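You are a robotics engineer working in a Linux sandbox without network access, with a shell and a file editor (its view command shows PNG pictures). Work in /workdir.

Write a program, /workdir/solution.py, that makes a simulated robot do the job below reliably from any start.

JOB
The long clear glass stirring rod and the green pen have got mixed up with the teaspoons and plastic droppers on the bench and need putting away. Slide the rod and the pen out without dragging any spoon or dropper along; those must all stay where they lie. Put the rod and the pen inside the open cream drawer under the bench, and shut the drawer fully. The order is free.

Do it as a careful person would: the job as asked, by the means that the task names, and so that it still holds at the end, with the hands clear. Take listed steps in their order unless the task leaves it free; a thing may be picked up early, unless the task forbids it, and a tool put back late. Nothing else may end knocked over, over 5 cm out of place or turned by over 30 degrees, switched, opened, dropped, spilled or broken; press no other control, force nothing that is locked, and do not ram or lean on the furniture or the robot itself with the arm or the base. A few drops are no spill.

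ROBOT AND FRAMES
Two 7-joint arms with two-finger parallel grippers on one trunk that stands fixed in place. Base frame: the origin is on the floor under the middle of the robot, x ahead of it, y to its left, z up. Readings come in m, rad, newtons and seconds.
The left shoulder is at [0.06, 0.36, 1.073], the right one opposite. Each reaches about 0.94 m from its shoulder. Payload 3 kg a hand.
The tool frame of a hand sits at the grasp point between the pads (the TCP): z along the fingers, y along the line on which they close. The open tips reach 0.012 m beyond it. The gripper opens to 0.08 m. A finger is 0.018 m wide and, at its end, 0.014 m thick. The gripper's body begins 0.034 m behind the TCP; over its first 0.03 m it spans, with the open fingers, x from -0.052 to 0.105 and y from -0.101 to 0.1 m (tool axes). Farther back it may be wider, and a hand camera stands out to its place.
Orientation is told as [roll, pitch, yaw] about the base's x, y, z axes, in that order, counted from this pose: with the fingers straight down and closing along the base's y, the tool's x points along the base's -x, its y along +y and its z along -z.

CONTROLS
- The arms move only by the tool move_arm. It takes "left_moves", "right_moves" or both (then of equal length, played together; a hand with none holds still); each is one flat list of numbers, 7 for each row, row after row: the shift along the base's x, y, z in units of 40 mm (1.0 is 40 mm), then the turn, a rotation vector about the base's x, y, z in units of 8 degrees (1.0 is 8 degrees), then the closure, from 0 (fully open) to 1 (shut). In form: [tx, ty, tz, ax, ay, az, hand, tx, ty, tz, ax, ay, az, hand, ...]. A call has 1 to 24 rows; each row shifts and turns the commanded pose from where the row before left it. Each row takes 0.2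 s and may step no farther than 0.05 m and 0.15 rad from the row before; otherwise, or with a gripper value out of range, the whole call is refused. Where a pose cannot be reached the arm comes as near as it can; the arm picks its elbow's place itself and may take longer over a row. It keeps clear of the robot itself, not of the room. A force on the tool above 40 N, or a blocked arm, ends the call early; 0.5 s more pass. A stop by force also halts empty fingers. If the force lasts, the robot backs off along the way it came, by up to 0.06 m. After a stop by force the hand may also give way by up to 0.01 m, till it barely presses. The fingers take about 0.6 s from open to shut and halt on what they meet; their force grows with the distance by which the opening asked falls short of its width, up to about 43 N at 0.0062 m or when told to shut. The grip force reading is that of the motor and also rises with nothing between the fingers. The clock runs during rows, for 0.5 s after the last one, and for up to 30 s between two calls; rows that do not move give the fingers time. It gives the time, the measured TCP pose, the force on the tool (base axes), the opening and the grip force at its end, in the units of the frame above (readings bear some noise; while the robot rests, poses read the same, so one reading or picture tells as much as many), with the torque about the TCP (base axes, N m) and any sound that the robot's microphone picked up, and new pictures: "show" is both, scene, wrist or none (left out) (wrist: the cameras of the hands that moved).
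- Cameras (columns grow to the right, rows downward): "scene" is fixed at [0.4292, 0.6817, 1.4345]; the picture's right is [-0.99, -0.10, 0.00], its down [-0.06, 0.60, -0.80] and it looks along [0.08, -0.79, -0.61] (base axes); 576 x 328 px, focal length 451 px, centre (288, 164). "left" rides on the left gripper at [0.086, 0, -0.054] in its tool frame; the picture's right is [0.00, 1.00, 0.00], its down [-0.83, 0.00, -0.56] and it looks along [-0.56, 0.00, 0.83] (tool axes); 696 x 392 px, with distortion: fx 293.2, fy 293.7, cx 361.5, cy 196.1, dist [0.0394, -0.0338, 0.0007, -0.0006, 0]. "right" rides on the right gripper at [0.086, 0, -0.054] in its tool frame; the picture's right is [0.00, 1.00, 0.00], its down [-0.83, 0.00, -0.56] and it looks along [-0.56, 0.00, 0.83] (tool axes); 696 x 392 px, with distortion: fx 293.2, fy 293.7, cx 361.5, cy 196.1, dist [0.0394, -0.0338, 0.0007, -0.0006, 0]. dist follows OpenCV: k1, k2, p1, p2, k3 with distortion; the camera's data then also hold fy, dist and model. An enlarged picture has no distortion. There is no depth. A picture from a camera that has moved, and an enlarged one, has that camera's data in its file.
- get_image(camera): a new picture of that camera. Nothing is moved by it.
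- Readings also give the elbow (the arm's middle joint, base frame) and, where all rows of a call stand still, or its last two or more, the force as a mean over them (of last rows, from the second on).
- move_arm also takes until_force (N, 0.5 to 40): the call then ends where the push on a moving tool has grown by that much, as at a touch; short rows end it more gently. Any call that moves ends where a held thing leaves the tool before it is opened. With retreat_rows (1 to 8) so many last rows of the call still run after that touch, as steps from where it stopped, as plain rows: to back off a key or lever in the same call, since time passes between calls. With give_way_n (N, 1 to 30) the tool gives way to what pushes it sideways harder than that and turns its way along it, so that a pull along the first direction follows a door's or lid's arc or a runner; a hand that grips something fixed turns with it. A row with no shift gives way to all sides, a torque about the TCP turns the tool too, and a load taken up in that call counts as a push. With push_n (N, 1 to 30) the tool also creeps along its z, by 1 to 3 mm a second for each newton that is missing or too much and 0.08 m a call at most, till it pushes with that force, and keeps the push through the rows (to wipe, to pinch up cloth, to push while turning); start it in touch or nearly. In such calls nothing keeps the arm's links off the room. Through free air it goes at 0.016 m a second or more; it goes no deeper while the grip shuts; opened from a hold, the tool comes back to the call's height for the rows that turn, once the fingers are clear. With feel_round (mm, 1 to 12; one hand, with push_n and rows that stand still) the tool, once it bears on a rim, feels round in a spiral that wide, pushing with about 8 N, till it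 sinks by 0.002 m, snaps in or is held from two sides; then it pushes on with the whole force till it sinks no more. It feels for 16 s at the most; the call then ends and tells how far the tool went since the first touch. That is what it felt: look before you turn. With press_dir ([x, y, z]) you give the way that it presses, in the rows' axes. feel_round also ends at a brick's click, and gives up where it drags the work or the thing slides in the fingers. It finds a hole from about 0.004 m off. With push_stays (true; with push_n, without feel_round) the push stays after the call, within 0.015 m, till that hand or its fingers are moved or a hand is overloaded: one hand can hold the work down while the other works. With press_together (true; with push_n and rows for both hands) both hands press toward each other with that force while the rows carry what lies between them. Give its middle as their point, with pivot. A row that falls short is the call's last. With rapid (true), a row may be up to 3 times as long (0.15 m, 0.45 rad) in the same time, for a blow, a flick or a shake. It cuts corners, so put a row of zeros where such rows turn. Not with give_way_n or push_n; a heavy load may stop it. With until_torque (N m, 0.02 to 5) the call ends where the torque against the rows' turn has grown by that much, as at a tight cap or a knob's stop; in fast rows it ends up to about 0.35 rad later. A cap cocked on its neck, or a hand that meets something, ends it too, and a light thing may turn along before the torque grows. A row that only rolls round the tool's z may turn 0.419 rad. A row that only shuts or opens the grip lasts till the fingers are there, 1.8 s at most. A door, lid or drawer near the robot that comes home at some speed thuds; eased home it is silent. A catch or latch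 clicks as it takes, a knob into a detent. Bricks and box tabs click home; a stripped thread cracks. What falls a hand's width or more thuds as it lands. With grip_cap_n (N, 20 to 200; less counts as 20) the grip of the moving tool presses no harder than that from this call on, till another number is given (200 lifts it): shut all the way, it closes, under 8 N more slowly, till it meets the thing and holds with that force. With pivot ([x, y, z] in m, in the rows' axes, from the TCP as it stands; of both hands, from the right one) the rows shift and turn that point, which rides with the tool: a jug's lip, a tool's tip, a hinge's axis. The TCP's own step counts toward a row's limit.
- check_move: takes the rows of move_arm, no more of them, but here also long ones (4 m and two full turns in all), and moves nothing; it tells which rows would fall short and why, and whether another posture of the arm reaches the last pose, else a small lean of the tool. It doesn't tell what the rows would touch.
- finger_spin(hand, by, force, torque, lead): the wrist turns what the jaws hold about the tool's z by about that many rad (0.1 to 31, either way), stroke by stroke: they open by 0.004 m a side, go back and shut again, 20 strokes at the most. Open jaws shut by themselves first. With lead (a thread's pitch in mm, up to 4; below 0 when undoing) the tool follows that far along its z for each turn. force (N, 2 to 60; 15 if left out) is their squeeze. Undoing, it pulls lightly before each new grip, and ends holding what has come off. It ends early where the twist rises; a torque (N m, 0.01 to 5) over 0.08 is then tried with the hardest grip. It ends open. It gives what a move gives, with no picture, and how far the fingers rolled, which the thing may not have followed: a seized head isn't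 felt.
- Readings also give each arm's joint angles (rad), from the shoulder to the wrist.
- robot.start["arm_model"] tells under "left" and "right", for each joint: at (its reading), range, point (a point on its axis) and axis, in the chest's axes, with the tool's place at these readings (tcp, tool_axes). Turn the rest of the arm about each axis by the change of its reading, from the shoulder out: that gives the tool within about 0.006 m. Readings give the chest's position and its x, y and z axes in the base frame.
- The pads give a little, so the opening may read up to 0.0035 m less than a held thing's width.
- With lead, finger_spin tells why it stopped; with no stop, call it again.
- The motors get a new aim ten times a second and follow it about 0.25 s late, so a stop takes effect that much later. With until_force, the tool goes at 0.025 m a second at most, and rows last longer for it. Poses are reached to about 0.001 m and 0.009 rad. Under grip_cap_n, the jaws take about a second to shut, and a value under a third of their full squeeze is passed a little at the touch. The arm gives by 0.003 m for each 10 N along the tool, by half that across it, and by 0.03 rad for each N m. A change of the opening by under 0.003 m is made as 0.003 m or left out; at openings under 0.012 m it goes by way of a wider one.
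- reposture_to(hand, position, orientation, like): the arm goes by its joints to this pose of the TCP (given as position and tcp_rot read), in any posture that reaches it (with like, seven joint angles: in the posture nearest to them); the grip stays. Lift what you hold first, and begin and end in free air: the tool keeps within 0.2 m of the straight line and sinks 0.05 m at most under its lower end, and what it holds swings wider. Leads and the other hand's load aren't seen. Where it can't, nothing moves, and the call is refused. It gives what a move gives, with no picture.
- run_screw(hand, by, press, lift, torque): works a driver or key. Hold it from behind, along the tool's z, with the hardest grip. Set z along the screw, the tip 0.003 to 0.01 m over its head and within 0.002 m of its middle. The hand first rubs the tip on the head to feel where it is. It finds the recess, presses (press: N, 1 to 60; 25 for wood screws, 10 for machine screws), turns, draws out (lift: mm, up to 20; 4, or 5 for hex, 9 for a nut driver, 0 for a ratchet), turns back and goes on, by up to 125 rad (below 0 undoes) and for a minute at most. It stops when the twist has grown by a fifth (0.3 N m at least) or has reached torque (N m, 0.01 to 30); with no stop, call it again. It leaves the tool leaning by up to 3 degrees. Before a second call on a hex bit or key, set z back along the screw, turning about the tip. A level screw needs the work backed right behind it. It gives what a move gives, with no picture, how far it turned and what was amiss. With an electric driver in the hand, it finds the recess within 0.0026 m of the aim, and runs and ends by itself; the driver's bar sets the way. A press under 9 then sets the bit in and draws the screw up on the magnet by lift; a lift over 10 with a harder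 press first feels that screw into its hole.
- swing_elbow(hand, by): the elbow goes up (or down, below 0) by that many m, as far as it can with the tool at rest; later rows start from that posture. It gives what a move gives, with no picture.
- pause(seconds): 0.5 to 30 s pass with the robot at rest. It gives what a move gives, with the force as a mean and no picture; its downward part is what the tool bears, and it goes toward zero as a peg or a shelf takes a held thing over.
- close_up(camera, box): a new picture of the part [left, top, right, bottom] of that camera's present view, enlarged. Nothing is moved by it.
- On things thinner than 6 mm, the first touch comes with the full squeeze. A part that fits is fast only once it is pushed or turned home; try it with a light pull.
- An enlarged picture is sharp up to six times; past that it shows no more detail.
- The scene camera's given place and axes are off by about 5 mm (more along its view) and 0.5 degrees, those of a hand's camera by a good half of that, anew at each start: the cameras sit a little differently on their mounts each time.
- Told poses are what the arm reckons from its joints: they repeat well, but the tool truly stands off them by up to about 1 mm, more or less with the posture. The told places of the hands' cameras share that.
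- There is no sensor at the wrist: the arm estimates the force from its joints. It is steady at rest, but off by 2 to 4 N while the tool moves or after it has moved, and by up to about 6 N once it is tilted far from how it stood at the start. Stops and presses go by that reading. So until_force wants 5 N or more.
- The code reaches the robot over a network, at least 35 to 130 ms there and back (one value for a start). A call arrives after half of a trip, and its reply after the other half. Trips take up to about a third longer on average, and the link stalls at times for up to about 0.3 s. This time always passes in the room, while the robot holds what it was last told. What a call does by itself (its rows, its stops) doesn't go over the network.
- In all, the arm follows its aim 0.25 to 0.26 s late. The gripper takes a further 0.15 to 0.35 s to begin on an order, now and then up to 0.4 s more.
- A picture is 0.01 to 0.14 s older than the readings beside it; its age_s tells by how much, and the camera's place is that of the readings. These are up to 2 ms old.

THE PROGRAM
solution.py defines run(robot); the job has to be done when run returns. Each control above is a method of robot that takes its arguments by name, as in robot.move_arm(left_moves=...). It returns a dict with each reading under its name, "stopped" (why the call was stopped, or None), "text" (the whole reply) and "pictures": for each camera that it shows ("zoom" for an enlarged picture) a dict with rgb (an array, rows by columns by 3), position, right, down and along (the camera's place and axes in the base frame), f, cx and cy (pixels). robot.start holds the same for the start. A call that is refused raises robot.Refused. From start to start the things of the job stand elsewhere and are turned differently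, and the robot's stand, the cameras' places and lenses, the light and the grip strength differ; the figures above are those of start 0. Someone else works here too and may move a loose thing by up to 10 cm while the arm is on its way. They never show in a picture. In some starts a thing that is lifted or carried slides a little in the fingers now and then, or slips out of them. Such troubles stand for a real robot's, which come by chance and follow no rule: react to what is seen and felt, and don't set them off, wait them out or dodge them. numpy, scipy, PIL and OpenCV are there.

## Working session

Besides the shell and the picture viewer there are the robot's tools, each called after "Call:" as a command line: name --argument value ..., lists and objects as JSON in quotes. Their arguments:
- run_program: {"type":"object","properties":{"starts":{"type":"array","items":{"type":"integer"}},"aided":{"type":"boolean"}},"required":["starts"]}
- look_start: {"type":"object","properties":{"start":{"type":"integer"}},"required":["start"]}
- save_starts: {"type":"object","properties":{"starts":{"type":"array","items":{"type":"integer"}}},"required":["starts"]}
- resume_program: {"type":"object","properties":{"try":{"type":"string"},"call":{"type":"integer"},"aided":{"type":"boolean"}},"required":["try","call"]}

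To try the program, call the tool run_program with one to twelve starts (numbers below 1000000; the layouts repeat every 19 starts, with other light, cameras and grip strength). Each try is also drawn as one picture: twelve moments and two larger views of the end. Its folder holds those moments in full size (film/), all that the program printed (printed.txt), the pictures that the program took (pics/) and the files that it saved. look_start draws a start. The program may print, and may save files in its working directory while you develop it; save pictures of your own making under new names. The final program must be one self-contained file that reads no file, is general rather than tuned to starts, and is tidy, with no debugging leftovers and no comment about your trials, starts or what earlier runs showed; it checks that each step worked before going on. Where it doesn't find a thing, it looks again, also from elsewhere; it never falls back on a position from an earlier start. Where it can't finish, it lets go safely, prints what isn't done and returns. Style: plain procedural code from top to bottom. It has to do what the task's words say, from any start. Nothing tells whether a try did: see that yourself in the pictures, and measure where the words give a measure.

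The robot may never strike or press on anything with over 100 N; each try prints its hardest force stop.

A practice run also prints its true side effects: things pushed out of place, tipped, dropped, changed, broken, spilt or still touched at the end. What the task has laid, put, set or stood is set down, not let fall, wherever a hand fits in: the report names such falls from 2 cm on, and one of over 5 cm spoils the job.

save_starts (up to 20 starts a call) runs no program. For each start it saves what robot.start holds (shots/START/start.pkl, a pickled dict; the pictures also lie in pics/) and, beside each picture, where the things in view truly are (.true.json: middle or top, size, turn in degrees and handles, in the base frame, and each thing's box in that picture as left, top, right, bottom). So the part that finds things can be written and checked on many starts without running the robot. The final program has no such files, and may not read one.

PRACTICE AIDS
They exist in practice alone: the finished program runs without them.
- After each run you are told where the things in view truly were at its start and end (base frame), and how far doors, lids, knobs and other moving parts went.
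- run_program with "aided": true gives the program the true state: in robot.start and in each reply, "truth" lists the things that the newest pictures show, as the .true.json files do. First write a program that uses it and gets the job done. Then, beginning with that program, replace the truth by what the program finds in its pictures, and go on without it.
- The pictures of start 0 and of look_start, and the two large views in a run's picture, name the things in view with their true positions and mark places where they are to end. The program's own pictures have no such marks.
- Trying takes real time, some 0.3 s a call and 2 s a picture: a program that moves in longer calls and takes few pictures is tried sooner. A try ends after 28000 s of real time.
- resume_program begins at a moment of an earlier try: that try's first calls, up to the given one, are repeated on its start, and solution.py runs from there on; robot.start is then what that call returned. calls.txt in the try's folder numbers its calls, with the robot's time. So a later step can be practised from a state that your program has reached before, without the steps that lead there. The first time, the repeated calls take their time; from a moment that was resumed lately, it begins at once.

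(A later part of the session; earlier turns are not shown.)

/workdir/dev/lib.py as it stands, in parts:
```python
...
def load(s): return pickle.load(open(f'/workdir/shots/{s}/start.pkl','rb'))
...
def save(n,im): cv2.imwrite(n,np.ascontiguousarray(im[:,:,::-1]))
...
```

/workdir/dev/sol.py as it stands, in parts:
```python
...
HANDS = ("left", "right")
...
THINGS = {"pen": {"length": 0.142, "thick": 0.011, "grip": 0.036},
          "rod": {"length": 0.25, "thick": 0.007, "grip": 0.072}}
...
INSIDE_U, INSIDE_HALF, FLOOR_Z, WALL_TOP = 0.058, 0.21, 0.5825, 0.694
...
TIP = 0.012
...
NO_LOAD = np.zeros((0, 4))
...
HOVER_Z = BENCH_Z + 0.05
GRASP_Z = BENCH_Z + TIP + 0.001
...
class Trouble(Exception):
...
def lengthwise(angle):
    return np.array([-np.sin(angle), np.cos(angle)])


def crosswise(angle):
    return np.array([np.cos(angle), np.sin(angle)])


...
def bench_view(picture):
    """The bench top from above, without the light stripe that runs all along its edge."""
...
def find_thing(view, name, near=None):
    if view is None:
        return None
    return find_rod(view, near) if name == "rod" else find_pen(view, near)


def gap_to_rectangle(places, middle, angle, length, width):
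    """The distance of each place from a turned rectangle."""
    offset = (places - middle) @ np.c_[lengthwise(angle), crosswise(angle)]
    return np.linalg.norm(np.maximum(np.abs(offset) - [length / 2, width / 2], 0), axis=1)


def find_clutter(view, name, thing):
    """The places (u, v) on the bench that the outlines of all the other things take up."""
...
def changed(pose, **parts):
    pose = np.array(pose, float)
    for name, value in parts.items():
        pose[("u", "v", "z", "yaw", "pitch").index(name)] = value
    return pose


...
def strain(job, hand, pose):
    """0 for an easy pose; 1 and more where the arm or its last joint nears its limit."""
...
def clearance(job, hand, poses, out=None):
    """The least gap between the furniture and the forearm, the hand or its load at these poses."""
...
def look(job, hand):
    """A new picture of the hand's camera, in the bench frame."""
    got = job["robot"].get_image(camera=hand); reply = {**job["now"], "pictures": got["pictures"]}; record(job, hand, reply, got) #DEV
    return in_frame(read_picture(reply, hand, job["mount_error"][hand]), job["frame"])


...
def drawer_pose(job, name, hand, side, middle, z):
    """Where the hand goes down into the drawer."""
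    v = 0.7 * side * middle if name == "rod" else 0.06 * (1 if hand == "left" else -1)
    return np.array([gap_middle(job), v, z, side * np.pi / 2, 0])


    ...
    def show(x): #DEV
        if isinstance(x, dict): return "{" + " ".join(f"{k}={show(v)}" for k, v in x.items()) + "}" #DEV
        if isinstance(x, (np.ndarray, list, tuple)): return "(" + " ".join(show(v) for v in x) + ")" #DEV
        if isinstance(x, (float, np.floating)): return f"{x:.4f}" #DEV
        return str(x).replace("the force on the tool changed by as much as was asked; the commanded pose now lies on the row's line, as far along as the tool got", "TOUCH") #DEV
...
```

```bash
cd /workdir/dev; cat parts/60_move.py parts/70_pick.py
```

```text
# ---------------------------------------------------------------- moving

def bench_pose(job, hand, place, axes):
    """A tool's pose in the bench frame, with its yaw counted the way the wrist has turned."""
    axes = turn_z(job["frame"][2]).T @ axes
    yaw = np.arctan2(-axes[0, 1], axes[1, 1])
    yaw += 2 * np.pi * np.round((job["yaw"][hand] - yaw) / (2 * np.pi))
    return np.array([*to_bench(job, place), yaw, np.arctan2(axes[2, 0], -axes[2, 2])])


def present_pose(job, hand):
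    return bench_pose(job, hand, *told_pose(job["now"], hand))


def aimed_pose(job, hand):
    return bench_pose(job, hand, *job["aim"][hand])


def base_pose(job, pose):
    return to_base(job, pose[:3]), turn_z(job["frame"][2]) @ pose_axes(pose)


def rows_for(job, hand, poses):
    """One row for each pose, counted from the pose that the hand was last told."""
    place, axes = job["aim"][hand]
    rows = []
    for next_place, next_axes in (base_pose(job, pose) for pose in poses):
        turn = Rotation.from_matrix(next_axes @ axes.T).as_rotvec(degrees=True)
        rows.append([*(next_place - place) / 0.04, *turn / 8, closure(job["opening"][hand])])
        place, axes = next_place, next_axes
    return np.array(rows)


def closure(opening):
    return np.clip(1 - opening / 0.08, 0, 1)


def play(job, hand, rows, **options):
    """Run the rows, in as many calls as it takes; tell why they were stopped, if so."""
    for first in range(0, len(rows), 24):
        flat = rows[first:first + 24].ravel().tolist()
        job["now"] = job["robot"].move_arm(**{hand + "_moves": flat}, **options)
        job["yaw"][hand] = present_pose(job, hand)[3]
        if job["now"]["stopped"]:
            job["aim"][hand] = told_pose(job["now"], hand)
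            return job["now"]["stopped"]
    return None


def move(job, hand, poses, step=0.04, **options):
    """Go through the poses; tell why the move was stopped, if so."""
    fine = subdivide([aimed_pose(job, hand), *poses], step, 0.12)
    rows = rows_for(job, hand, fine + fine[-1:])
    job["aim"][hand] = base_pose(job, fine[-1])
    return play(job, hand, rows, **options)


def arrive(job, hand, poses, step=0.04):
    """Go through the poses in free air, and check that the hand got there."""
    for way in (poses, poses[-1:]):
        stopped = move(job, hand, way, step)
        miss = present_pose(job, hand) - poses[-1]
        if stopped or np.linalg.norm(miss[:3]) > 0.003 or np.abs(miss[3:]).max() > 0.025: note("MISS", stopped, miss, present_pose(job, hand), job["now"][hand + "_joint angles"], job["now"][hand + "_opening"], [l for l in job["now"]["text"].split("\n") if not l.startswith(("left", "right", "chest", "time"))]) #DEV
        if not stopped and np.linalg.norm(miss[:3]) < 0.005 and np.abs(miss[3:]).max() < 0.05:
            return
        job["aim"][hand] = told_pose(job["now"], hand)
        if stopped or np.linalg.norm(miss[:3]) > 0.025:
            break
    raise Trouble(f"the {hand} hand did not get where it was sent ({stopped or 'out of reach'})")


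def set_fingers(job, hand, opening, by=0.08):
    """Open or shut the fingers; they close by no more than that much for each row."""
    widths = np.arange(job["now"][hand + "_opening"] - by, max(opening, 0.015), -by)
    rows = np.zeros((len(widths) + 4, 7))
    rows[:, 6] = closure(np.r_[widths, [opening] * 4])
    job["opening"][hand] = opening
    play(job, hand, rows, grip_cap_n=GRIP)


def in_reach(job, hand, poses):
    """Whether the robot says that the hand can go through the poses."""
    rows = rows_for(job, hand, subdivide([aimed_pose(job, hand), *poses], 1.0, 1.5))
    reply = job["robot"].check_move(**{hand + "_moves": rows.ravel().tolist()})
    return "fall short" not in reply["text"]


def route(job, hand, start, goal):
    """Poses that lead from start to goal clear of the furniture, or None."""
    def way_out(pose, height):
        raised = changed(pose, z=max(pose[2], BENCH_Z + 0.04))
        back = changed(raised, u=min(pose[0], -0.03))
        return [raised, back, changed(back, z=max(raised[2], height), pitch=0)]

    needed = min(0.02, clearance(job, hand, [start, goal]) - 0.002)
    ways = [[goal]] if min(start[2], goal[2]) > BENCH_Z + 0.035 else []
    ways += [way_out(start, height) + way_out(goal, height)[::-1] + [goal]
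             for height in (0.87, 0.95)]
    for way in ways:
        if clearance(job, hand, subdivide([start, *way], 0.015, 0.12)) >= needed:
            return way
    return None


def travel(job, hand, goal):
    way = route(job, hand, present_pose(job, hand), goal)
    if way is None:
        raise Trouble(f"the {hand} hand has no clear way")
    arrive(job, hand, way)


def park(job, hand):
    """Bring the hand to rest beside the robot, clear of the work."""
    place = to_bench(job, SHOULDER[hand] * [0, 1.25, 0] + [0.33, 0, 1.05])
    goal = np.array([*place, -job["frame"][2], 0])
    if np.linalg.norm(present_pose(job, hand) - goal) > 0.03:
        travel(job, hand, goal)


def use_hand(job, hand):
    """Clear the other hand away for this one."""
    park(job, HANDS[1 - HANDS.index(hand)])
    job["hand"] = hand


def handiest(job, poses):
    """Take the hand that has the least trouble with the poses; None if neither reaches."""
    strains = {hand: max(strain(job, hand, pose) for pose in poses) for hand in HANDS}
    hand = min(HANDS, key=lambda hand: strains[hand] + 0.4 * (hand != job["hand"]))
    if strains[hand] > 1:
        hand = min(HANDS, key=strains.get)
    if strains[hand] > 1:
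        return None
    use_hand(job, hand)
    return hand


def look(job, hand):
    """A new picture of the hand's camera, in the bench frame."""
    reply = {**job["now"], "pictures": job["robot"].get_image(camera=hand)["pictures"]} #FINAL
    got = job["robot"].get_image(camera=hand); reply = {**job["now"], "pictures": got["pictures"]}; record(job, hand, reply, got) #DEV
    return in_frame(read_picture(reply, hand, job["mount_error"][hand]), job["frame"])


def look_from(job, pose):
    """A picture from that pose, or None if no hand gets there."""
    pose = np.array(pose, float)
    hand = handiest(job, [pose])
    if hand is None or clearance(job, hand, [pose]) < 0.015:
        return None
    job["opening"][hand] = 0.08
    travel(job, hand, pose)
    return look(job, hand)


# ---------------------------------------------------------------- taking a thing from the bench
# A grasp is a dict: hand, pose, opening, and how far the thing's middle lies along the tool's x.

def search_bench(job, name):
    """Look over the bench till the thing shows; give it and the clutter round it, or None."""
    def survey(u, v):
        picture = look_from(job, (u, v, 1.0, 0, -0.12))
        view = None if picture is None else bench_view(picture)
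        return view, find_thing(view, name)

    for u, v in VIEWPOINTS:
        view, thing = survey(u, v)
        if thing and (not thing["whole"] or abs(thing["middle"][1] - v) > 0.13):
            closer = survey(u, thing["middle"][1])
            view, thing = closer if closer[0] is not None else (view, thing)
        if thing:
            return thing, find_clutter(view, name, thing)
    return None


def gap_middle(job):
    """The u midway between the drawer's front and the bench."""
    return (FRONT_U + FRONT_THICK - job["drawer_out"]) / 2


def drawer_pose(job, name, hand, side, middle, z):
    """Where the hand goes down into the drawer."""
    v = 0.7 * side * middle if name == "rod" else 0.06 * (1 if hand == "left" else -1)
    return np.array([gap_middle(job), v, z, side * np.pi / 2, 0])


def rate_grasp(job, name, thing, clutter, hand, side, along, aside):
    """The grasp that far along the thing and that far toward the bench's edge, with its cost."""
    size, angle = THINGS[name], thing["angle"]
    place = thing["middle"] + along * lengthwise(angle) - aside * crosswise(angle)
    pose = np.array([*place, GRASP_Z, angle + side * np.pi / 2, 0])
    opening = min(0.08, size["thick"] + 2 * aside + 0.016)
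    drawn = thing["middle"] - aside / 2 * crosswise(angle)
    gap = min(gap_to_rectangle(clutter, place, angle, 0.02, opening + 0.03).min(initial=1),
              gap_to_rectangle(clutter, drawn, angle, size["length"], aside).min(initial=1)
              if aside else 1)
    effort = max(strain(job, hand, pose),
                 strain(job, hand, drawer_pose(job, name, hand, side, along * side, FLOOR_Z + TIP)))
    if gap < 0.002 or effort > 1 or (aside and min(place[0], drawn[0] - aside / 2) < 0.015):
        return None
    room = clearance(job, hand, [changed(pose, z=z) for z in (GRASP_Z, HOVER_Z - 0.02, HOVER_Z)])
    if room < 0.004:
        return None
    cost = ((max(0, 0.02 - room) / 0.008) ** 2 + (max(0, 0.015 - gap) / 0.005) ** 2
            + (along / 0.05) ** 2 + (aside / 0.02) ** 2 + 2 * effort ** 2
            + 0.2 * ((side > 0) == (hand == "left")) + 0.5 * (hand != job["hand"]))
    return {"hand": hand, "side": side, "pose": pose, "opening": opening, "cost": cost,
            "middle": along * side, "room": room, "gap": gap, "aside": aside}


def rank_grasps(job, name, thing, clutter, hands=HANDS, sides=(-1, 1)):
    """The grasps that keep clear of the furniture and the clutter, the best first."""
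    reach = THINGS[name]["grip"]
    choices = itertools.product(hands, sides, np.linspace(-reach, reach, 13),
                                (0, 0.007, 0.014, 0.021, 0.028))
    grasps = [rate_grasp(job, name, thing, clutter, *choice) for choice in choices]
    return sorted(filter(None, grasps), key=lambda grasp: grasp["cost"])


def hover_over(job, name, thing, clutter):
    """Bring a hand over the best grasp that the robot can reach."""
    for grasp in rank_grasps(job, name, thing, clutter)[:30]:
        hand = grasp["hand"]
        way = route(job, hand, present_pose(job, hand), changed(grasp["pose"], z=HOVER_Z))
        if way and in_reach(job, hand, [*way, grasp["pose"]]):
            use_hand(job, hand)
            job["opening"][hand] = 0.08
            note("plan", grasp) #DEV
            arrive(job, hand, way)
            return grasp
    raise Trouble(f"no hand gets at the {name}")


def lies_within(thing, other, across, along, turn):
    """Whether two sightings differ by less than that."""
    shift = other["middle"] - thing["middle"]
    return (abs(shift @ crosswise(thing["angle"])) < across
            and abs(shift @ lengthwise(thing["angle"])) < along
            and abs(np.sin(other["angle"] - thing["angle"])) < turn)


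def line_up(job, name, thing, clutter, grasp):
    """Set the hand right from close by, till two looks agree on where the thing lies."""
    hand, before = grasp["hand"], None
    for _ in range(5):
        seen = find_thing(bench_view(look(job, hand)), name, thing)
        note("line", name, seen) #DEV
        if seen is None or not lies_within(thing, seen, 0.01, 0.035, 0.1):
            break
        if before and lies_within(before, seen, 0.002, 0.012, 0.025):
            return grasp
        angle = seen["angle"] + np.pi * np.round((thing["angle"] - seen["angle"]) / np.pi)
        unsure = 0 if seen["whole"] else (thing["middle"] - seen["middle"]) @ lengthwise(angle)
        before, fresh = seen, {"middle": seen["middle"] + unsure * lengthwise(angle), "angle": angle}
        grasps = rank_grasps(job, name, fresh, clutter, [hand], [grasp["side"]])
        if not grasps:
            break
        here = present_pose(job, hand)[:2]
        grasp = min(grasps, key=lambda g: g["cost"] + 40 * np.linalg.norm(g["pose"][:2] - here))
        job["opening"][hand] = grasp["opening"]
        travel(job, hand, changed(grasp["pose"], z=HOVER_Z))
    raise Trouble(f"the {name} no longer lies where it was seen")


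def touch_down(job, hand, pose, level):
    """Lower the hand till it touches, and tell how high over the level its tips then are."""
    arrive(job, hand, [changed(pose, z=level + TIP + 0.02)], 0.025)
    move(job, hand, [changed(pose, z=level + TIP - 0.007)], 0.003, until_force=6)
    note("touch", job["now"]["stopped"], present_pose(job, hand), job["now"][hand + "_ft_force"]) #DEV
    return present_pose(job, hand)[2] - TIP - level


def holds(job, hand, name):
    return -0.0045 < job["now"][hand + "_opening"] - THINGS[name]["thick"] < 0.003


def take_hold(job, name, grasp):
    """Set the fingertips on the bench on both sides of the thing and close them on it."""
    hand = grasp["hand"]
    height = touch_down(job, hand, grasp["pose"], BENCH_Z)
    if abs(height) > 0.003:
        raise Trouble(f"the fingers did not come down on the bench beside the {name}")
    grasp["pose"][2] = BENCH_Z + TIP + height + 0.0008
    arrive(job, hand, [grasp["pose"]])
    set_fingers(job, hand, 0, by=0.006)
    note("grip", job["now"][hand + "_opening"], job["now"][hand + "_grasp_force"], present_pose(job, hand)) #DEV
    if not holds(job, hand, name):
        raise Trouble(f"the fingers did not close on the {name}")
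    half = THINGS[name]["length"] / 2
    job["load"] = np.array([(grasp["middle"] + x, 0, 0.008, 0.005)
                            for x in np.linspace(-half, half, 21)])


def carry(job, hand, name, poses, step):
    """Go through the poses, and check that the thing is still in the fingers."""
    arrive(job, hand, poses, step)
    if not holds(job, hand, name):
        raise Trouble(f"the {name} has slipped out of the fingers")


def slide_out(job, name, grasp, clutter):
    """Draw the thing toward the bench's edge as far as its way is free, and lift it."""
    hand, pose = grasp["hand"], grasp["pose"]
    angle = pose[3] - np.pi / 2
    middle = pose[:2] + grasp["middle"] * pose_axes(pose)[:2, 0]

    def room(by):
        place, centre = pose[:2] - [by, 0], middle - [by, 0]
        gap = min(gap_to_rectangle(clutter, centre, angle, THINGS[name]["length"], 0.012).min(initial=1),
                  gap_to_rectangle(clutter, place, angle, 0.02, 0.042).min(initial=1))
        lifted = changed(pose, u=place[0], z=HOVER_Z - 0.01)
        return np.array([gap, clearance(job, hand, [lifted])])

    needed, slide = np.minimum(room(0) - 0.001, 0.012), 0
    for by in np.arange(0.005, min(pose[0], middle[0]) - 0.015, 0.005):
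        if (room(by) < needed).any():
            break
        slide = by
    note("slide", slide, needed) #DEV
    grasp["pose"] = changed(pose, u=pose[0] - slide)
    carry(job, hand, name, [grasp["pose"]], 0.008)
    carry(job, hand, name, [changed(grasp["pose"], z=HOVER_Z - 0.005)], 0.012)
```

```bash
cd /workdir/dev; cat parts/80_drawer.py parts/90_run.py parts/99_dev.py; cat build.py lg.sh
```

```text
# ---------------------------------------------------------------- the drawer

def measure_drawer(job):
    """Look how far the drawer stands out."""
    for u, v in DRAWER_VIEWPOINTS:
        picture = look_from(job, (u, v, 0.97, 0, 0.15))
        out = None if picture is None else find_drawer(picture)
        if out is not None:
            job["drawer_out"] = out
            return picture
    raise Trouble("the drawer is not to be seen")


def rim_pose(out, inside):
    """Where shut fingers touch the top of the drawer's front, from inside or outside."""
    u = FRONT_U - out + (FRONT_THICK + 0.009 if inside else -0.009)
    return np.array([u, 0, FRONT_TOP - 0.004, 0, 0.2 if inside else 0])


def shove_front(job, out):
    """Draw the drawer out or push it in to there, by the top of its front."""
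    pull = out > job["drawer_out"]
    start = rim_pose(job["drawer_out"], pull) + [0.015 if pull else -0.015, 0, 0, 0, 0]
    end = rim_pose(out, pull)
    hand = handiest(job, [start, end])
    if hand is None:
        raise Trouble("no hand gets at the drawer")
    job["opening"][hand] = 0
    travel(job, hand, changed(start, z=HOVER_Z))
    arrive(job, hand, [changed(start, z=FRONT_TOP + 0.025)])
    if move(job, hand, [start], 0.005, until_force=10):
        raise Trouble("the fingers landed on the drawer's front")
    move(job, hand, [end], 0.005, until_force=38)
    note("shove", job["now"]["stopped"], present_pose(job, hand), job["now"][hand + "_ft_force"]) #DEV
    job["drawer_out"] = out + end[0] - present_pose(job, hand)[0]
    away = changed(end, u=present_pose(job, hand)[0] + (0.008 if pull else -0.008))
    arrive(job, hand, [away, changed(away, z=HOVER_Z)])


def make_room(job):
    """See to it that the drawer stands out far enough for a hand to go down into it."""
    for _ in range(3):
        measure_drawer(job)
        corners = to_bench(job, np.array([[PLATE[1], y, 0] for y in np.linspace(*PLATE[2:4], 99)]))
        nearest = corners[np.abs(corners[:, 1]) < FRONT_HALF + 0.02, 0].max(initial=-1)
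        wanted = min(ROOMY, FRONT_U - nearest - 0.015)
        note("room", job["drawer_out"], wanted) #DEV
        if job["drawer_out"] > wanted - 0.012:
            return
        shove_front(job, wanted)
    raise Trouble("the drawer does not come out far enough")


def way_to_drawer(job, hand, goal):
    """Poses that keep the thing low over the bench or the drawer for as long as may be."""
    start = present_pose(job, hand)
    needed = min(0.012, clearance(job, hand, [start]) - 0.002)
    for lane in (0.022, 0.0, -0.04, goal[0]):
        along = changed(start, u=min(lane, start[0]))
        way = [along, changed(along, v=np.clip(start[1], -0.13, 0.13)),
               changed(goal, yaw=start[3]), goal]
        if clearance(job, hand, subdivide([start, *way], 0.015, 0.1)) >= needed:
            return way
    raise Trouble("there is no clear way to the drawer")


def lay_in_drawer(job, name, grasp):
    """Carry the thing over the drawer, set it down on the drawer's floor and leave it there."""
    hand = grasp["hand"]
    over = drawer_pose(job, name, hand, grasp["side"], grasp["middle"], present_pose(job, hand)[2])
    low = changed(over, z=FLOOR_Z + TIP + 0.02)
    spot = changed(low, u=max(low[0], -0.095)) if name == "pen" else low
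    carry(job, hand, name, way_to_drawer(job, hand, over), 0.03)
    note("down", clearance(job, hand, subdivide([over, low], 0.01, 1)), clearance(job, hand, [spot])) #DEV
    carry(job, hand, name, [low, spot], 0.025)
    height = touch_down(job, hand, spot, FLOOR_Z)
    if not job["now"]["stopped"] or height > 0.017 or not holds(job, hand, name):
        raise Trouble(f"the {name} did not come down on the drawer's floor")
    set_fingers(job, hand, 0.03, by=0.005)
    job["load"] = NO_LOAD
    arrive(job, hand, [spot, low], 0.02)
    arrive(job, hand, [changed(over, z=0.68)]); look(job, hand) #DEV
    arrive(job, hand, [changed(over, z=HOVER_Z)])


def shut_drawer(job):
    """Push the drawer in by its front while the hand has room, and then home by its handle."""
    if job["drawer_out"] > AJAR + 0.02:
        shove_front(job, AJAR)
    home = np.array([HANDLE_U - (HANDLE_RADIUS + 0.009) / np.cos(LEAN), 0, HANDLE_Z, 0, LEAN])
    start = home - [job["drawer_out"] + 0.025, 0, 0, 0, 0]
    hand = handiest(job, [start, home])
    if hand is None:
        raise Trouble("no hand gets at the drawer's handle")
    job["opening"][hand] = 0
    travel(job, hand, changed(start, z=HOVER_Z))
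    arrive(job, hand, [start])
    move(job, hand, [home - [0.015, 0, 0, 0, 0]], 0.005, until_force=38)
    note("push1", job["now"]["stopped"], present_pose(job, hand) - home, job["now"][hand + "_ft_force"]) #DEV
    move(job, hand, [home + [0.015, 0, 0, 0, 0]], 0.002, until_force=14)
    note("push2", job["now"]["stopped"], present_pose(job, hand) - home, job["now"][hand + "_ft_force"]) #DEV
    job["drawer_out"] = max(0, home[0] - present_pose(job, hand)[0])
    away = home - [0.07, 0, 0, 0, 0]
    arrive(job, hand, [away, changed(away, u=away[0] - 0.03, z=HOVER_Z)])


# ---------------------------------------------------------------- the job

def let_go(job, name, grasp):
    """Set down what the hand may still hold, and bring the hand up into free air."""
    hand = grasp["hand"]
    pose = changed(aimed_pose(job, hand), pitch=0)
    in_drawer = pose[2] < BENCH_Z
    if len(job["load"]) and holds(job, hand, name):
        if not in_drawer:
            pose = grasp["pose"]
            travel(job, hand, changed(pose, z=HOVER_Z))
        touch_down(job, hand, pose, FLOOR_Z if in_drawer else BENCH_Z)
    job["load"] = NO_LOAD
    if job["opening"][hand] < grasp["opening"]:
        set_fingers(job, hand, min(grasp["opening"], 0.03))
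    pose[2] = present_pose(job, hand)[2] + 0.01
    if in_drawer:
        arrive(job, hand, [pose], 0.02)
        pose[0] = gap_middle(job)
    arrive(job, hand, [pose, changed(pose, z=max(pose[2], HOVER_Z))], 0.02)


def put_away(job, name):
    """Bring the thing from the bench into the drawer; tell whether it is there."""
    for _ in range(6):
        grasp = None
        try:
            found = search_bench(job, name)
            if found is None:
                return False
            thing, clutter = found
            note("found", name, thing, len(clutter)) #DEV
            grasp = line_up(job, name, thing, clutter, hover_over(job, name, thing, clutter))
            note("grasp", grasp) #DEV
            take_hold(job, name, grasp)
            slide_out(job, name, grasp, clutter)
            lay_in_drawer(job, name, grasp)
            return True
        except Trouble as trouble:
            print(f"Trying again: {trouble}.")
            note("TROUBLE", trouble, job["now"]["time_s"]) #DEV
            if grasp:
                look(job, grasp["hand"]) #DEV
                let_go(job, name, grasp)
    return False


def run(robot):
    start = robot.start
    job = {"robot": robot, "now": start, "hand": "left", "load": NO_LOAD, "drawer_out": 0.38,
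           "aim": {hand: told_pose(start, hand) for hand in HANDS},
           "opening": {hand: start[hand + "_opening"] for hand in HANDS},
           "mount_error": {hand: camera_mount_error(start, hand) for hand in HANDS}}
    job["frame"], quality = fit_bench([read_picture(start, hand, job["mount_error"][hand]) for hand in HANDS])
    job["yaw"] = {hand: -job["frame"][2] for hand in HANDS}
    note("frame", job["frame"], quality) #DEV
    make_room(job)
    for name in THINGS:
        if not put_away(job, name):
            print("NOT DONE", name)
    measure_drawer(job)
    shut_drawer(job)
    measure_drawer(job)


def note(*items): #DEV
    def show(x): #DEV
        if isinstance(x, dict): return "{" + " ".join(f"{k}={show(v)}" for k, v in x.items()) + "}" #DEV
        if isinstance(x, (np.ndarray, list, tuple)): return "(" + " ".join(show(v) for v in x) + ")" #DEV
        if isinstance(x, (float, np.floating)): return f"{x:.4f}" #DEV
        return str(x).replace("the force on the tool changed by as much as was asked; the commanded pose now lies on the row's line, as far along as the tool got", "TOUCH") #DEV
    open("log.txt", "a").write(" ".join(show(x) for x in items) + "\n") #DEV
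LOOKS = [] #DEV
def record(job, hand, reply, got): #DEV
    import pickle #DEV
    truth = {} #DEV
    for t in got.get("truth") or []: #DEV
        if t["name"] in ("pen", "stirring rod"): #DEV
            truth[t["name"][-3:]] = [*to_bench(job, np.array(t["centre"])), (np.radians(t["yaw"]) - job["frame"][2]) % np.pi - np.pi / 2] #DEV
        if "drawer" in t["name"]: truth["out"] = t["now"] #DEV
    note("LOOK", len(LOOKS), hand, reply["time_s"], present_pose(job, hand), truth) #DEV
    pickle.dump((job["frame"], job["mount_error"], hand, reply, truth), open(f"look{len(LOOKS):02d}.pkl", "wb")) #DEV
    LOOKS.append(truth) #DEV
import glob,sys
src=''.join(open(f).read() for f in sorted(glob.glob('/workdir/dev/parts/*.py')))
dev='\n'.join(l for l in src.split('\n') if '#FINAL' not in l)
final='\n'.join(l.replace(' #FINAL','') for l in src.split('\n') if '#DEV' not in l).rstrip('\n')+'\n'
open('/workdir/dev/sol.py','w').write(dev)
if len(sys.argv)>1: open('/workdir/solution.py','w').write(final if sys.argv[1]=='final' else dev)
#!/bin/bash
# lg.sh dir [pattern] : short log
sed -E 's/([0-9]\.[0-9]{3})[0-9]/\1/g; s/stopped in row ([0-9]+) \((left|right) hand\): /r\1 /; s/ whole=/ w=/; s/middle=/m=/g; s/angle=/a=/; s/ tip=\([^)]*\)//; s/([^0-9])0\.([0-9])/\1.\2/g' $1/log.txt | grep -E "${2:-.}" | cut -c1-${3:-200}
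```

```bash
cd /workdir/dev; cat lib.py close.py t_close.py v_clut.py v_rod.py sheet.py; ./lg.sh ../runs/011_start4 | head -50
```

```text
import json,pickle,cv2,numpy as np,glob,os
def load(s): return pickle.load(open(f'/workdir/shots/{s}/start.pkl','rb'))
def truth(s):
    th={}
    for c in ['scene','left','right']:
        for t in json.load(open(f'/workdir/shots/{s}/pics/000_{c}.true.json'))['things']:
            th[(t['name'],tuple(t['centre']))]=t
    return list(th.values())
def frame(s):
    "bench frame: origin under the (assumed) front edge at the drawer's middle"
    t=[t for t in truth(s) if 'drawer' in t['name']][0]
    u=-np.array(t['axis']);u/=np.linalg.norm(u)
    R=np.array([u,np.cross([0,0,1],u),[0,0,1]]).T
    o=np.array(t['centre'])+0.06*u;o[2]=0
    return R,o
def project(p,X):
    X=np.asarray(X,float)-np.asarray(p['position'])
    z=X@np.asarray(p['along']);zz=np.where(z>1e-3,z,1e-3)
    x=X@np.asarray(p['right'])/zz;y=X@np.asarray(p['down'])/zz
    ok=z>1e-3
    if 'dist' in p and p['dist'] is not None:
        k1,k2,p1,p2,k3=p['dist'];r2=x*x+y*y;ok=ok&(r2<2.3)
        g=1+k1*r2+k2*r2*r2+k3*r2**3
        x,y=x*g+2*p1*x*y+p2*(r2+2*x*x),y*g+p1*(r2+2*y*y)+2*p2*x*y
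    return np.stack([p['cx']+p['f']*x,p['cy']+p.get('fy',p['f'])*y],-1),ok
def ray(p,px):
    px=np.array(px,float).reshape(-1,1,2)
    K=np.array([[p['f'],0,p['cx']],[0,p.get('fy',p['f']),p['cy']],[0,0,1]])
    n=cv2.undistortPoints(px,K,np.array(p.get('dist',np.zeros(5)),float)).reshape(-1,2)
    d=n[:,:1]*np.array(p['right'])+n[:,1:]*np.array(p['down'])+np.array(p['along'])
    return d/np.linalg.norm(d,axis=1,keepdims=True)
def rect(p,R,o,z,ur,vr,res):
    U,V=np.meshgrid(np.arange(ur[1],ur[0],-res),np.arange(vr[1],vr[0],-res),indexing='ij')
    X=np.stack([U,V,np.full_like(U,z)],-1)@R.T+o
    px,ok=project(p,X);px[~ok]=-10
    return cv2.remap(p['rgb'],(px[...,0]-.5).astype('f4'),(px[...,1]-.5).astype('f4'),cv2.INTER_CUBIC)
def grid(im,ur,vr,res,step=.05):
    im=im.copy()
    for u in np.arange(np.ceil(ur[0]/step)*step,ur[1],step):
        y=int(round((ur[1]-u)/res));cv2.line(im,(0,y),(8,y),(255,255,0),1);cv2.putText(im,f'{u:.2f}',(10,y+4),0,.35,(255,255,0))
        for v in np.arange(np.ceil(vr[0]/step)*step,vr[1],step):
            x=int(round((vr[1]-v)/res));cv2.circle(im,(x,y),1,(255,0,0),-1)
    for v in np.arange(np.ceil(vr[0]/step)*step,vr[1],step):
        x=int(round((vr[1]-v)/res));cv2.putText(im,f'{v:.2f}',(x-12,10),0,.35,(255,255,0))
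    return im
def save(n,im): cv2.imwrite(n,np.ascontiguousarray(im[:,:,::-1]))
def loadpic(png):
    p=json.load(open(png[:-4]+'.json'));p['rgb']=cv2.imread(png)[:,:,::-1].copy()
    for k in ['position','right','down','along']: p[k]=np.array(p[k])
    return p
import lib,sol,pickle,numpy as np,cv2,sys,glob
from sol import *
sol.note=lambda *a:None
def load(f):
    fr,me,h,r,tr=pickle.load(open(f,'rb'));return sol.in_frame(sol.read_picture(r,h,me[h]),fr),tr,sol.to_bench({'frame':fr},np.array(r[h+'_position']))
def hovers():
    for f in sorted(glob.glob('../runs/*/look*.pkl')):
        p,tr,t=load(f)
        if 'rod' in tr and .84<t[2]<.86 and tr['rod'][2]>.79 and np.linalg.norm(t[:2]-tr['rod'][:2])<.1: yield f[8:-4],p,tr
def glints(picture, middle, angle):
    across, along = np.arange(-0.04, 0.04, 0.0005), np.arange(-0.25, 0.25, 0.001)
    places = middle + across[:, None, None] * crosswise(angle) + along[:, None] * lengthwise(angle)
    points = np.dstack([places, np.full(places.shape[:2], BENCH_Z + 0.004)])
    light, seen = look_up(picture, picture["log"], points)
    light = cv2.blur(light, (9, 1))
    lines = light - cv2.morphologyEx(light, cv2.MORPH_OPEN, np.ones((K, 1), np.uint8))
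    seen &= places[..., 0] > -0.001
    return lines, seen, light
K=9
if __name__=='__main__':
    ims=[]
    for n,p,tr in hovers():
        row=[]
        for K in (7,11,19):
            lines,seen,light=glints(p,np.array(tr['rod'][:2]),tr['rod'][3])
            im=np.dstack([np.clip(lines*1200,0,255).astype('u1')]*3);im[~seen]=(0,0,90);row.append(im[30:130,80:420])
        im=np.dstack([np.clip((light-3.3)*110,0,255).astype('u1')]*3)[30:130,80:420]
        ims.append(np.hstack([im]+row))
    lib.save('r.png',np.vstack(ims))
import close,sol,numpy as np,sys
last={}
sol.note=lambda k,r:last.update(r)
for n,p,tr in close.hovers():
    if len(sys.argv)>1 and not any(a in n for a in sys.argv[1:]): continue
    v=sol.bench_view(p);c=np.array(tr['rod'][:2]);a=tr['rod'][3];out=n
    for d,da in (((.002,.005),.02),((-.008,.07),-.03)):
        sol.find_rod(v,{'middle':c+d,'angle':a+da});e=last['middle']-c
        out+=f" | {last['score']:.2f} {1e3*e@sol.crosswise(a):.1f} {1e3*e@sol.lengthwise(a):.0f} {np.degrees(last['angle']-a):.1f}"
    sol.find_rod(v,{'middle':c+(.035,0),'angle':a});out+=f" | off {last['score']:.2f}"
    sol.find_rod(v,{'middle':np.array([.012,c[1]]),'angle':0});out+=f" edge {last['score']:.2f}"
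    print(out)
import lib,sol,pickle,numpy as np,cv2,sys,glob
sol.note=lambda *a:None
def show(p,name,near=None):
    v=sol.bench_view(p);th=sol.find_thing(v,name,near)
    g=sol.level_grid(np.arange(.24,-.01,-.001),np.arange(.55,-.2,-.001),.804)
    im,seen=sol.look_up(p,p['rgb'],g);im=(255*(im/255.)**.6).astype('u1');im[~seen]=(0,0,90)
    px=lambda q:(int(round((.55-q[1])*1000)),int(round((.24-q[0])*1000)))
    if th:
        for q in sol.find_clutter(v,name,th): cv2.circle(im,px(q),0,(255,0,0),-1)
        L=sol.THINGS[name]['length']/2*sol.lengthwise(th['angle'])
        for q in (th['middle']+L,th['middle']-L,th['middle']): cv2.circle(im,px(q),5,(255,255,0),1)
    return im
def look(f):
    fr,me,h,r,tr=pickle.load(open(f,'rb'));return sol.in_frame(sol.read_picture(r,h,me[h]),fr)
if __name__=='__main__':
    ims=[]
    for s,k,n in [(1,2,'rod'),(2,2,'pen'),(7,2,'pen'),(12,2,'rod'),(15,2,'rod'),(17,1,'pen')]:
        fr,me,data=pickle.load(open(f'../runs/006_start{s}/survey.pkl','rb'));r,h=data[k]
        ims.append(show(sol.in_frame(sol.read_picture(r,h,me[h]),fr),n))
    for k in (2,3,4,5): ims.append(show(look(f'../runs/007_start3/look0{k}.pkl'),'pen'))
    lib.save('r.png',np.vstack([np.hstack(ims[i:i+2]) for i in range(0,len(ims),2)]))
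import lib,sol,pickle,numpy as np,cv2,sys
sol.note=lambda *a:None
def load(f):
    fr,me,h,r,tr=pickle.load(open(f,'rb'));return sol.in_frame(sol.read_picture(r,h,me[h]),fr),tr
if __name__=='__main__':
  ims=[]
  for f in sys.argv[1:]:
    p,tr=load(f);c=np.array(tr['rod'][:2]);a=tr['rod'][3];z=tr['rod'][2]
    ac,al=np.meshgrid(np.arange(-.03,.03,.0004),np.arange(-.18,.18,.0004),indexing='ij')
    g=c+ac[...,None]*sol.crosswise(a)+al[...,None]*sol.lengthwise(a);g=np.dstack([g,np.full(ac.shape,z)])
    im,seen=sol.look_up(p,p['rgb'],g);im=(255*(im/255.)**(.6 if z>.7 else 1)).astype('u1');im[~seen]=(0,0,90)
    if z>.7:
        v=sol.bench_view(p)
        con,sh=sol.band_contrast(v,c,a,np.arange(-.03,.03,.001),np.arange(-.18,.18,.001))
        k=np.clip(128+con*400,0,255).astype('u1');k=cv2.resize(k,im.shape[1::-1],interpolation=0)
    else: k=np.zeros(im.shape[:2],'u1')
    ims.append(np.hstack([im,np.dstack([k]*3)[:,::2]]))
  lib.save('r.png',np.vstack(ims))
import cv2,sys,numpy as np
def sheet(files,cols=2,w=696,h=392,out='/workdir/dev/r.png'):
    ims=[]
    for f in files:
        im=cv2.imread(f);k=min(w/im.shape[1],h/im.shape[0]);im=cv2.resize(im,None,fx=k,fy=k,interpolation=cv2.INTER_AREA if k<1 else cv2.INTER_CUBIC)
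        c=np.zeros((h,w,3),'u1');c[:min(h,im.shape[0]),:min(w,im.shape[1])]=im[:h,:w]
        cv2.putText(c,f.split('/')[-1][:-4],(4,14),0,.5,(0,0,255),1);ims.append(c)
    while len(ims)%cols: ims.append(np.zeros((h,w,3),'u1'))
    cv2.imwrite(out,np.vstack([np.hstack(ims[i:i+cols]) for i in range(0,len(ims),cols)]))
if __name__=='__main__':
    sheet(sys.argv[3:],int(sys.argv[1]),int(sys.argv[2]),int(int(sys.argv[2])*392/696))
frame (.734 -.000 .785) .827
LOOK 0 left 6.400 (-.200 .049 .969 -.001 .147) {rod=(.051 .139 .803 .000) out=.250 pen=(.024 .344 .805 .017)}
drawer .248 .900 .100
room .248 .310
shove None (-.245 -.000 .718 .005 .180) (15.200 11.900 -9.300)
LOOK 1 right 24.600 (-.200 .050 .970 -.000 .152) {rod=(.051 .139 .803 .000) out=.308 pen=(.024 .344 .805 .017)}
drawer .309 .950 .200
room .309 .310
LOOK 2 right 26.500 (-.030 .130 1.000 -.001 -.120) {rod=(.051 .139 .803 .000) out=.308 pen=(.024 .344 .805 .017)}
LOOK 3 right 29.300 (-.030 .348 1.000 -.000 -.120) {rod=(.051 .139 .803 .000) out=.308 pen=(.024 .344 .805 .017)}
found pen {m=(.022 .347) a=.017 w=True} 4576
plan {hand=right side=1 pose=(.015 .340 .813 1.588 .000) opening=.041 cost=.825 m=-.006 room=.028 gap=.023 aside=.007}
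LOOK 4 right 34.700 (.015 .340 .850 1.591 .002) {rod=(.051 .139 .803 .000) out=.308 pen=(.063 .397 .804 .000)}
line pen {m=(.061 .404) a=.000 w=True}
TROUBLE the pen no longer lies where it was seen 34.700
LOOK 5 right 38.600 (-.030 .129 1.000 -.002 -.122) {rod=(.051 .139 .803 .000) out=.308 pen=(.063 .397 .804 .000)}
LOOK 6 right 41.500 (-.030 .403 .999 -.001 -.120) {rod=(.051 .139 .803 .000) out=.308 pen=(.063 .397 .804 .000)}
found pen {m=(.061 .401) a=.020 w=True} 4224
TROUBLE no hand gets at the pen 41.500
LOOK 7 right 44.900 (-.030 .129 1.000 -.001 -.120) {rod=(.051 .139 .803 .000) out=.308 pen=(.063 .397 .804 .000)}
LOOK 8 right 47.900 (-.031 .404 1.000 -.001 -.120) {rod=(.051 .139 .803 .000) out=.308 pen=(.063 .397 .804 .000)}
found pen {m=(.061 .401) a=.018 w=True} 4256
TROUBLE no hand gets at the pen 47.900
LOOK 9 right 51.600 (-.030 .130 1.000 -.001 -.120) {rod=(.051 .139 .803 .000) out=.308 pen=(.063 .397 .804 .000)}
LOOK 10 right 54.400 (-.031 .403 1.000 -.001 -.120) {rod=(.051 .139 .803 .000) out=.308 pen=(.063 .397 .804 .000)}
found pen {m=(.061 .401) a=.016 w=True} 4240
TROUBLE no hand gets at the pen 54.400
LOOK 11 right 57.800 (-.030 .130 1.000 -.001 -.120) {rod=(.051 .139 .803 .000) out=.308 pen=(.063 .397 .804 .000)}
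LOOK 12 right 60.800 (-.030 .403 1.000 -.001 -.120) {rod=(.051 .139 .803 .000) out=.308 pen=(.063 .397 .804 .000)}
found pen {m=(.061 .401) a=.018 w=True} 4246
TROUBLE no hand gets at the pen 60.800
LOOK 13 right 64.200 (-.031 .129 1.000 -.001 -.120) {rod=(.051 .139 .803 .000) out=.308 pen=(.063 .397 .804 .000)}
LOOK 14 right 67.100 (-.031 .403 1.000 -.001 -.120) {rod=(.051 .139 .803 .000) out=.308 pen=(.063 .397 .804 .000)}
found pen {m=(.061 .401) a=.016 w=True} 4170
TROUBLE no hand gets at the pen 67.100
LOOK 15 right 71.000 (-.031 .129 1.000 -.001 -.120) {rod=(.051 .139 .803 .000) out=.308 pen=(.063 .397 .804 .000)}
rod {m=(.050 .136) a=.000 w=True score=.474}
found rod {m=(.050 .136) a=.000 w=True score=.474} 4088
plan {hand=right side=1 pose=(.043 .160 .813 1.570 .000) opening=.037 cost=2.113 m=.024 room=.015 gap=.016 aside=.007}
LOOK 16 right 77.200 (.042 .161 .850 1.572 -.003) {rod=(.051 .139 .803 .000) out=.308 pen=(.063 .397 .804 .000)}
rodnear {m=(.050 .135) a=.004 w=False score=.379}
line rod {m=(.050 .135) a=.004 w=False score=.379}
LOOK 17 right 79.200 (.042 .161 .850 1.572 -.003) {rod=(.051 .139 .803 .000) out=.308 pen=(.063 .397 .804 .000)}
rodnear {m=(.050 .134) a=.004 w=False score=.379}
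line rod {m=(.050 .134) a=.004 w=False score=.379}
grasp {hand=right side=1 pose=(.043 .160 .813 1.575 .000) opening=.037 cost=2.169 m=.024 room=.014 gap=.016 aside=.007}
touch r10 TOUCH (.042 .161 .812 1.570 -.003) (.800 -.200 -.300)
grip .005 26.400 (.043 .161 .813 1.581 .005)
slide .025 (.012 .012)
down .020 .020
```

```bash
cd /workdir/dev; cat > t_g.py <<'E'
import lib,sol,pickle,numpy as np,v_clut,itertools,sys
from sol import *
f=sys.argv[1];name=sys.argv[2]
fr,me,h,r,tr=pickle.load(open(f,'rb'))
p=v_clut.look(f);v=bench_view(p);th=find_thing(v,name);cl=find_clutter(v,name,th)
job={'frame':fr,'hand':h,'load':NO_LOAD,'drawer_out':.308}
print(th)
for hand in HANDS:
  for side in (-1,1):
    for along in (-.036,0,.036):
      for aside in (0,.014,.028):
        size, angle = THINGS[name], th["angle"]
        place = th["middle"] + along * lengthwise(angle) - aside * crosswise(angle)
        pose = np.array([*place, GRASP_Z, angle + side * np.pi / 2, 0])
        opening = min(0.08, size["thick"] + 2 * aside + 0.016)
        gap=gap_to_rectangle(cl, place, angle, 0.02, opening + 0.03).min(initial=1)
        room = clearance(job, hand, [changed(pose, z=z) for z in (GRASP_Z, HOVER_Z - 0.02, HOVER_Z)])
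        print(hand,side,along,aside,'gap %.3f room %.3f strain %.2f %.2f'%(gap,room,strain(job,hand,pose),strain(job, hand, drawer_pose(job, name, hand, side, along * side, FLOOR_Z + TIP))))
im=v_clut.show(p,name)
import cv2
lib.save('r.png',cv2.resize(im[:, :400],None,fx=3,fy=3))
E
python3 t_g.py ../runs/011_start4/look06.pkl pen
```

```text
{'middle': array([0.06154615, 0.40097463]), 'angle': np.float64(0.020479779857168312), 'tip': array([-0.02047835,  0.9997903 ]), 'whole': np.True_}
left -1 -0.036 0 gap 0.000 room -0.004 strain 0.00 0.35
left -1 -0.036 0.014 gap 0.000 room 0.010 strain 0.00 0.35
left -1 -0.036 0.028 gap 0.000 room 0.024 strain 0.00 0.35
left -1 0 0 gap 0.000 room 0.005 strain 0.00 0.35
left -1 0 0.014 gap 0.000 room 0.014 strain 0.00 0.35
left -1 0 0.028 gap 0.000 room 0.027 strain 0.00 0.35
left -1 0.036 0 gap 0.002 room 0.008 strain 0.06 0.35
left -1 0.036 0.014 gap 0.002 room 0.022 strain 0.18 0.35
left -1 0.036 0.028 gap 0.003 room 0.036 strain 0.29 0.35
left 1 -0.036 0 gap 0.000 room -0.004 strain 2.21 3.21
left 1 -0.036 0.014 gap 0.000 room 0.010 strain 2.26 3.21
left 1 -0.036 0.028 gap 0.000 room 0.024 strain 2.31 3.21
left 1 0 0 gap 0.000 room 0.005 strain 2.11 3.21
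left 1 0 0.014 gap 0.000 room 0.014 strain 2.16 3.21
left 1 0 0.028 gap 0.000 room 0.027 strain 2.21 3.21
left 1 0.036 0 gap 0.002 room 0.008 strain 2.00 3.21
left 1 0.036 0.014 gap 0.002 room 0.022 strain 2.05 3.21
left 1 0.036 0.028 gap 0.003 room 0.036 strain 2.10 3.21
right -1 -0.036 0 gap 0.000 room -0.004 strain 1.17 0.20
right -1 -0.036 0.014 gap 0.000 room 0.010 strain 1.01 0.20
right -1 -0.036 0.028 gap 0.000 room 0.024 strain 0.85 0.20
right -1 0 0 gap 0.000 room 0.005 strain 1.25 0.20
right -1 0 0.014 gap 0.000 room 0.014 strain 1.09 0.20
right -1 0 0.028 gap 0.000 room 0.027 strain 0.93 0.20
right -1 0.036 0 gap 0.002 room 0.008 strain 1.34 0.20
right -1 0.036 0.014 gap 0.002 room 0.022 strain 1.18 0.20
right -1 0.036 0.028 gap 0.003 room 0.036 strain 1.02 0.20
right 1 -0.036 0 gap 0.000 room -0.004 strain 1.17 0.20
right 1 -0.036 0.014 gap 0.000 room 0.010 strain 1.01 0.20
right 1 -0.036 0.028 gap 0.000 room 0.024 strain 0.85 0.20
right 1 0 0 gap 0.000 room 0.005 strain 1.25 0.20
right 1 0 0.014 gap 0.000 room 0.014 strain 1.09 0.20
right 1 0 0.028 gap 0.000 room 0.027 strain 0.93 0.20
right 1 0.036 0 gap 0.002 room 0.008 strain 1.34 0.20
right 1 0.036 0.014 gap 0.002 room 0.022 strain 1.18 0.20
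right 1 0.036 0.028 gap 0.003 room 0.036 strain 1.02 0.20
```

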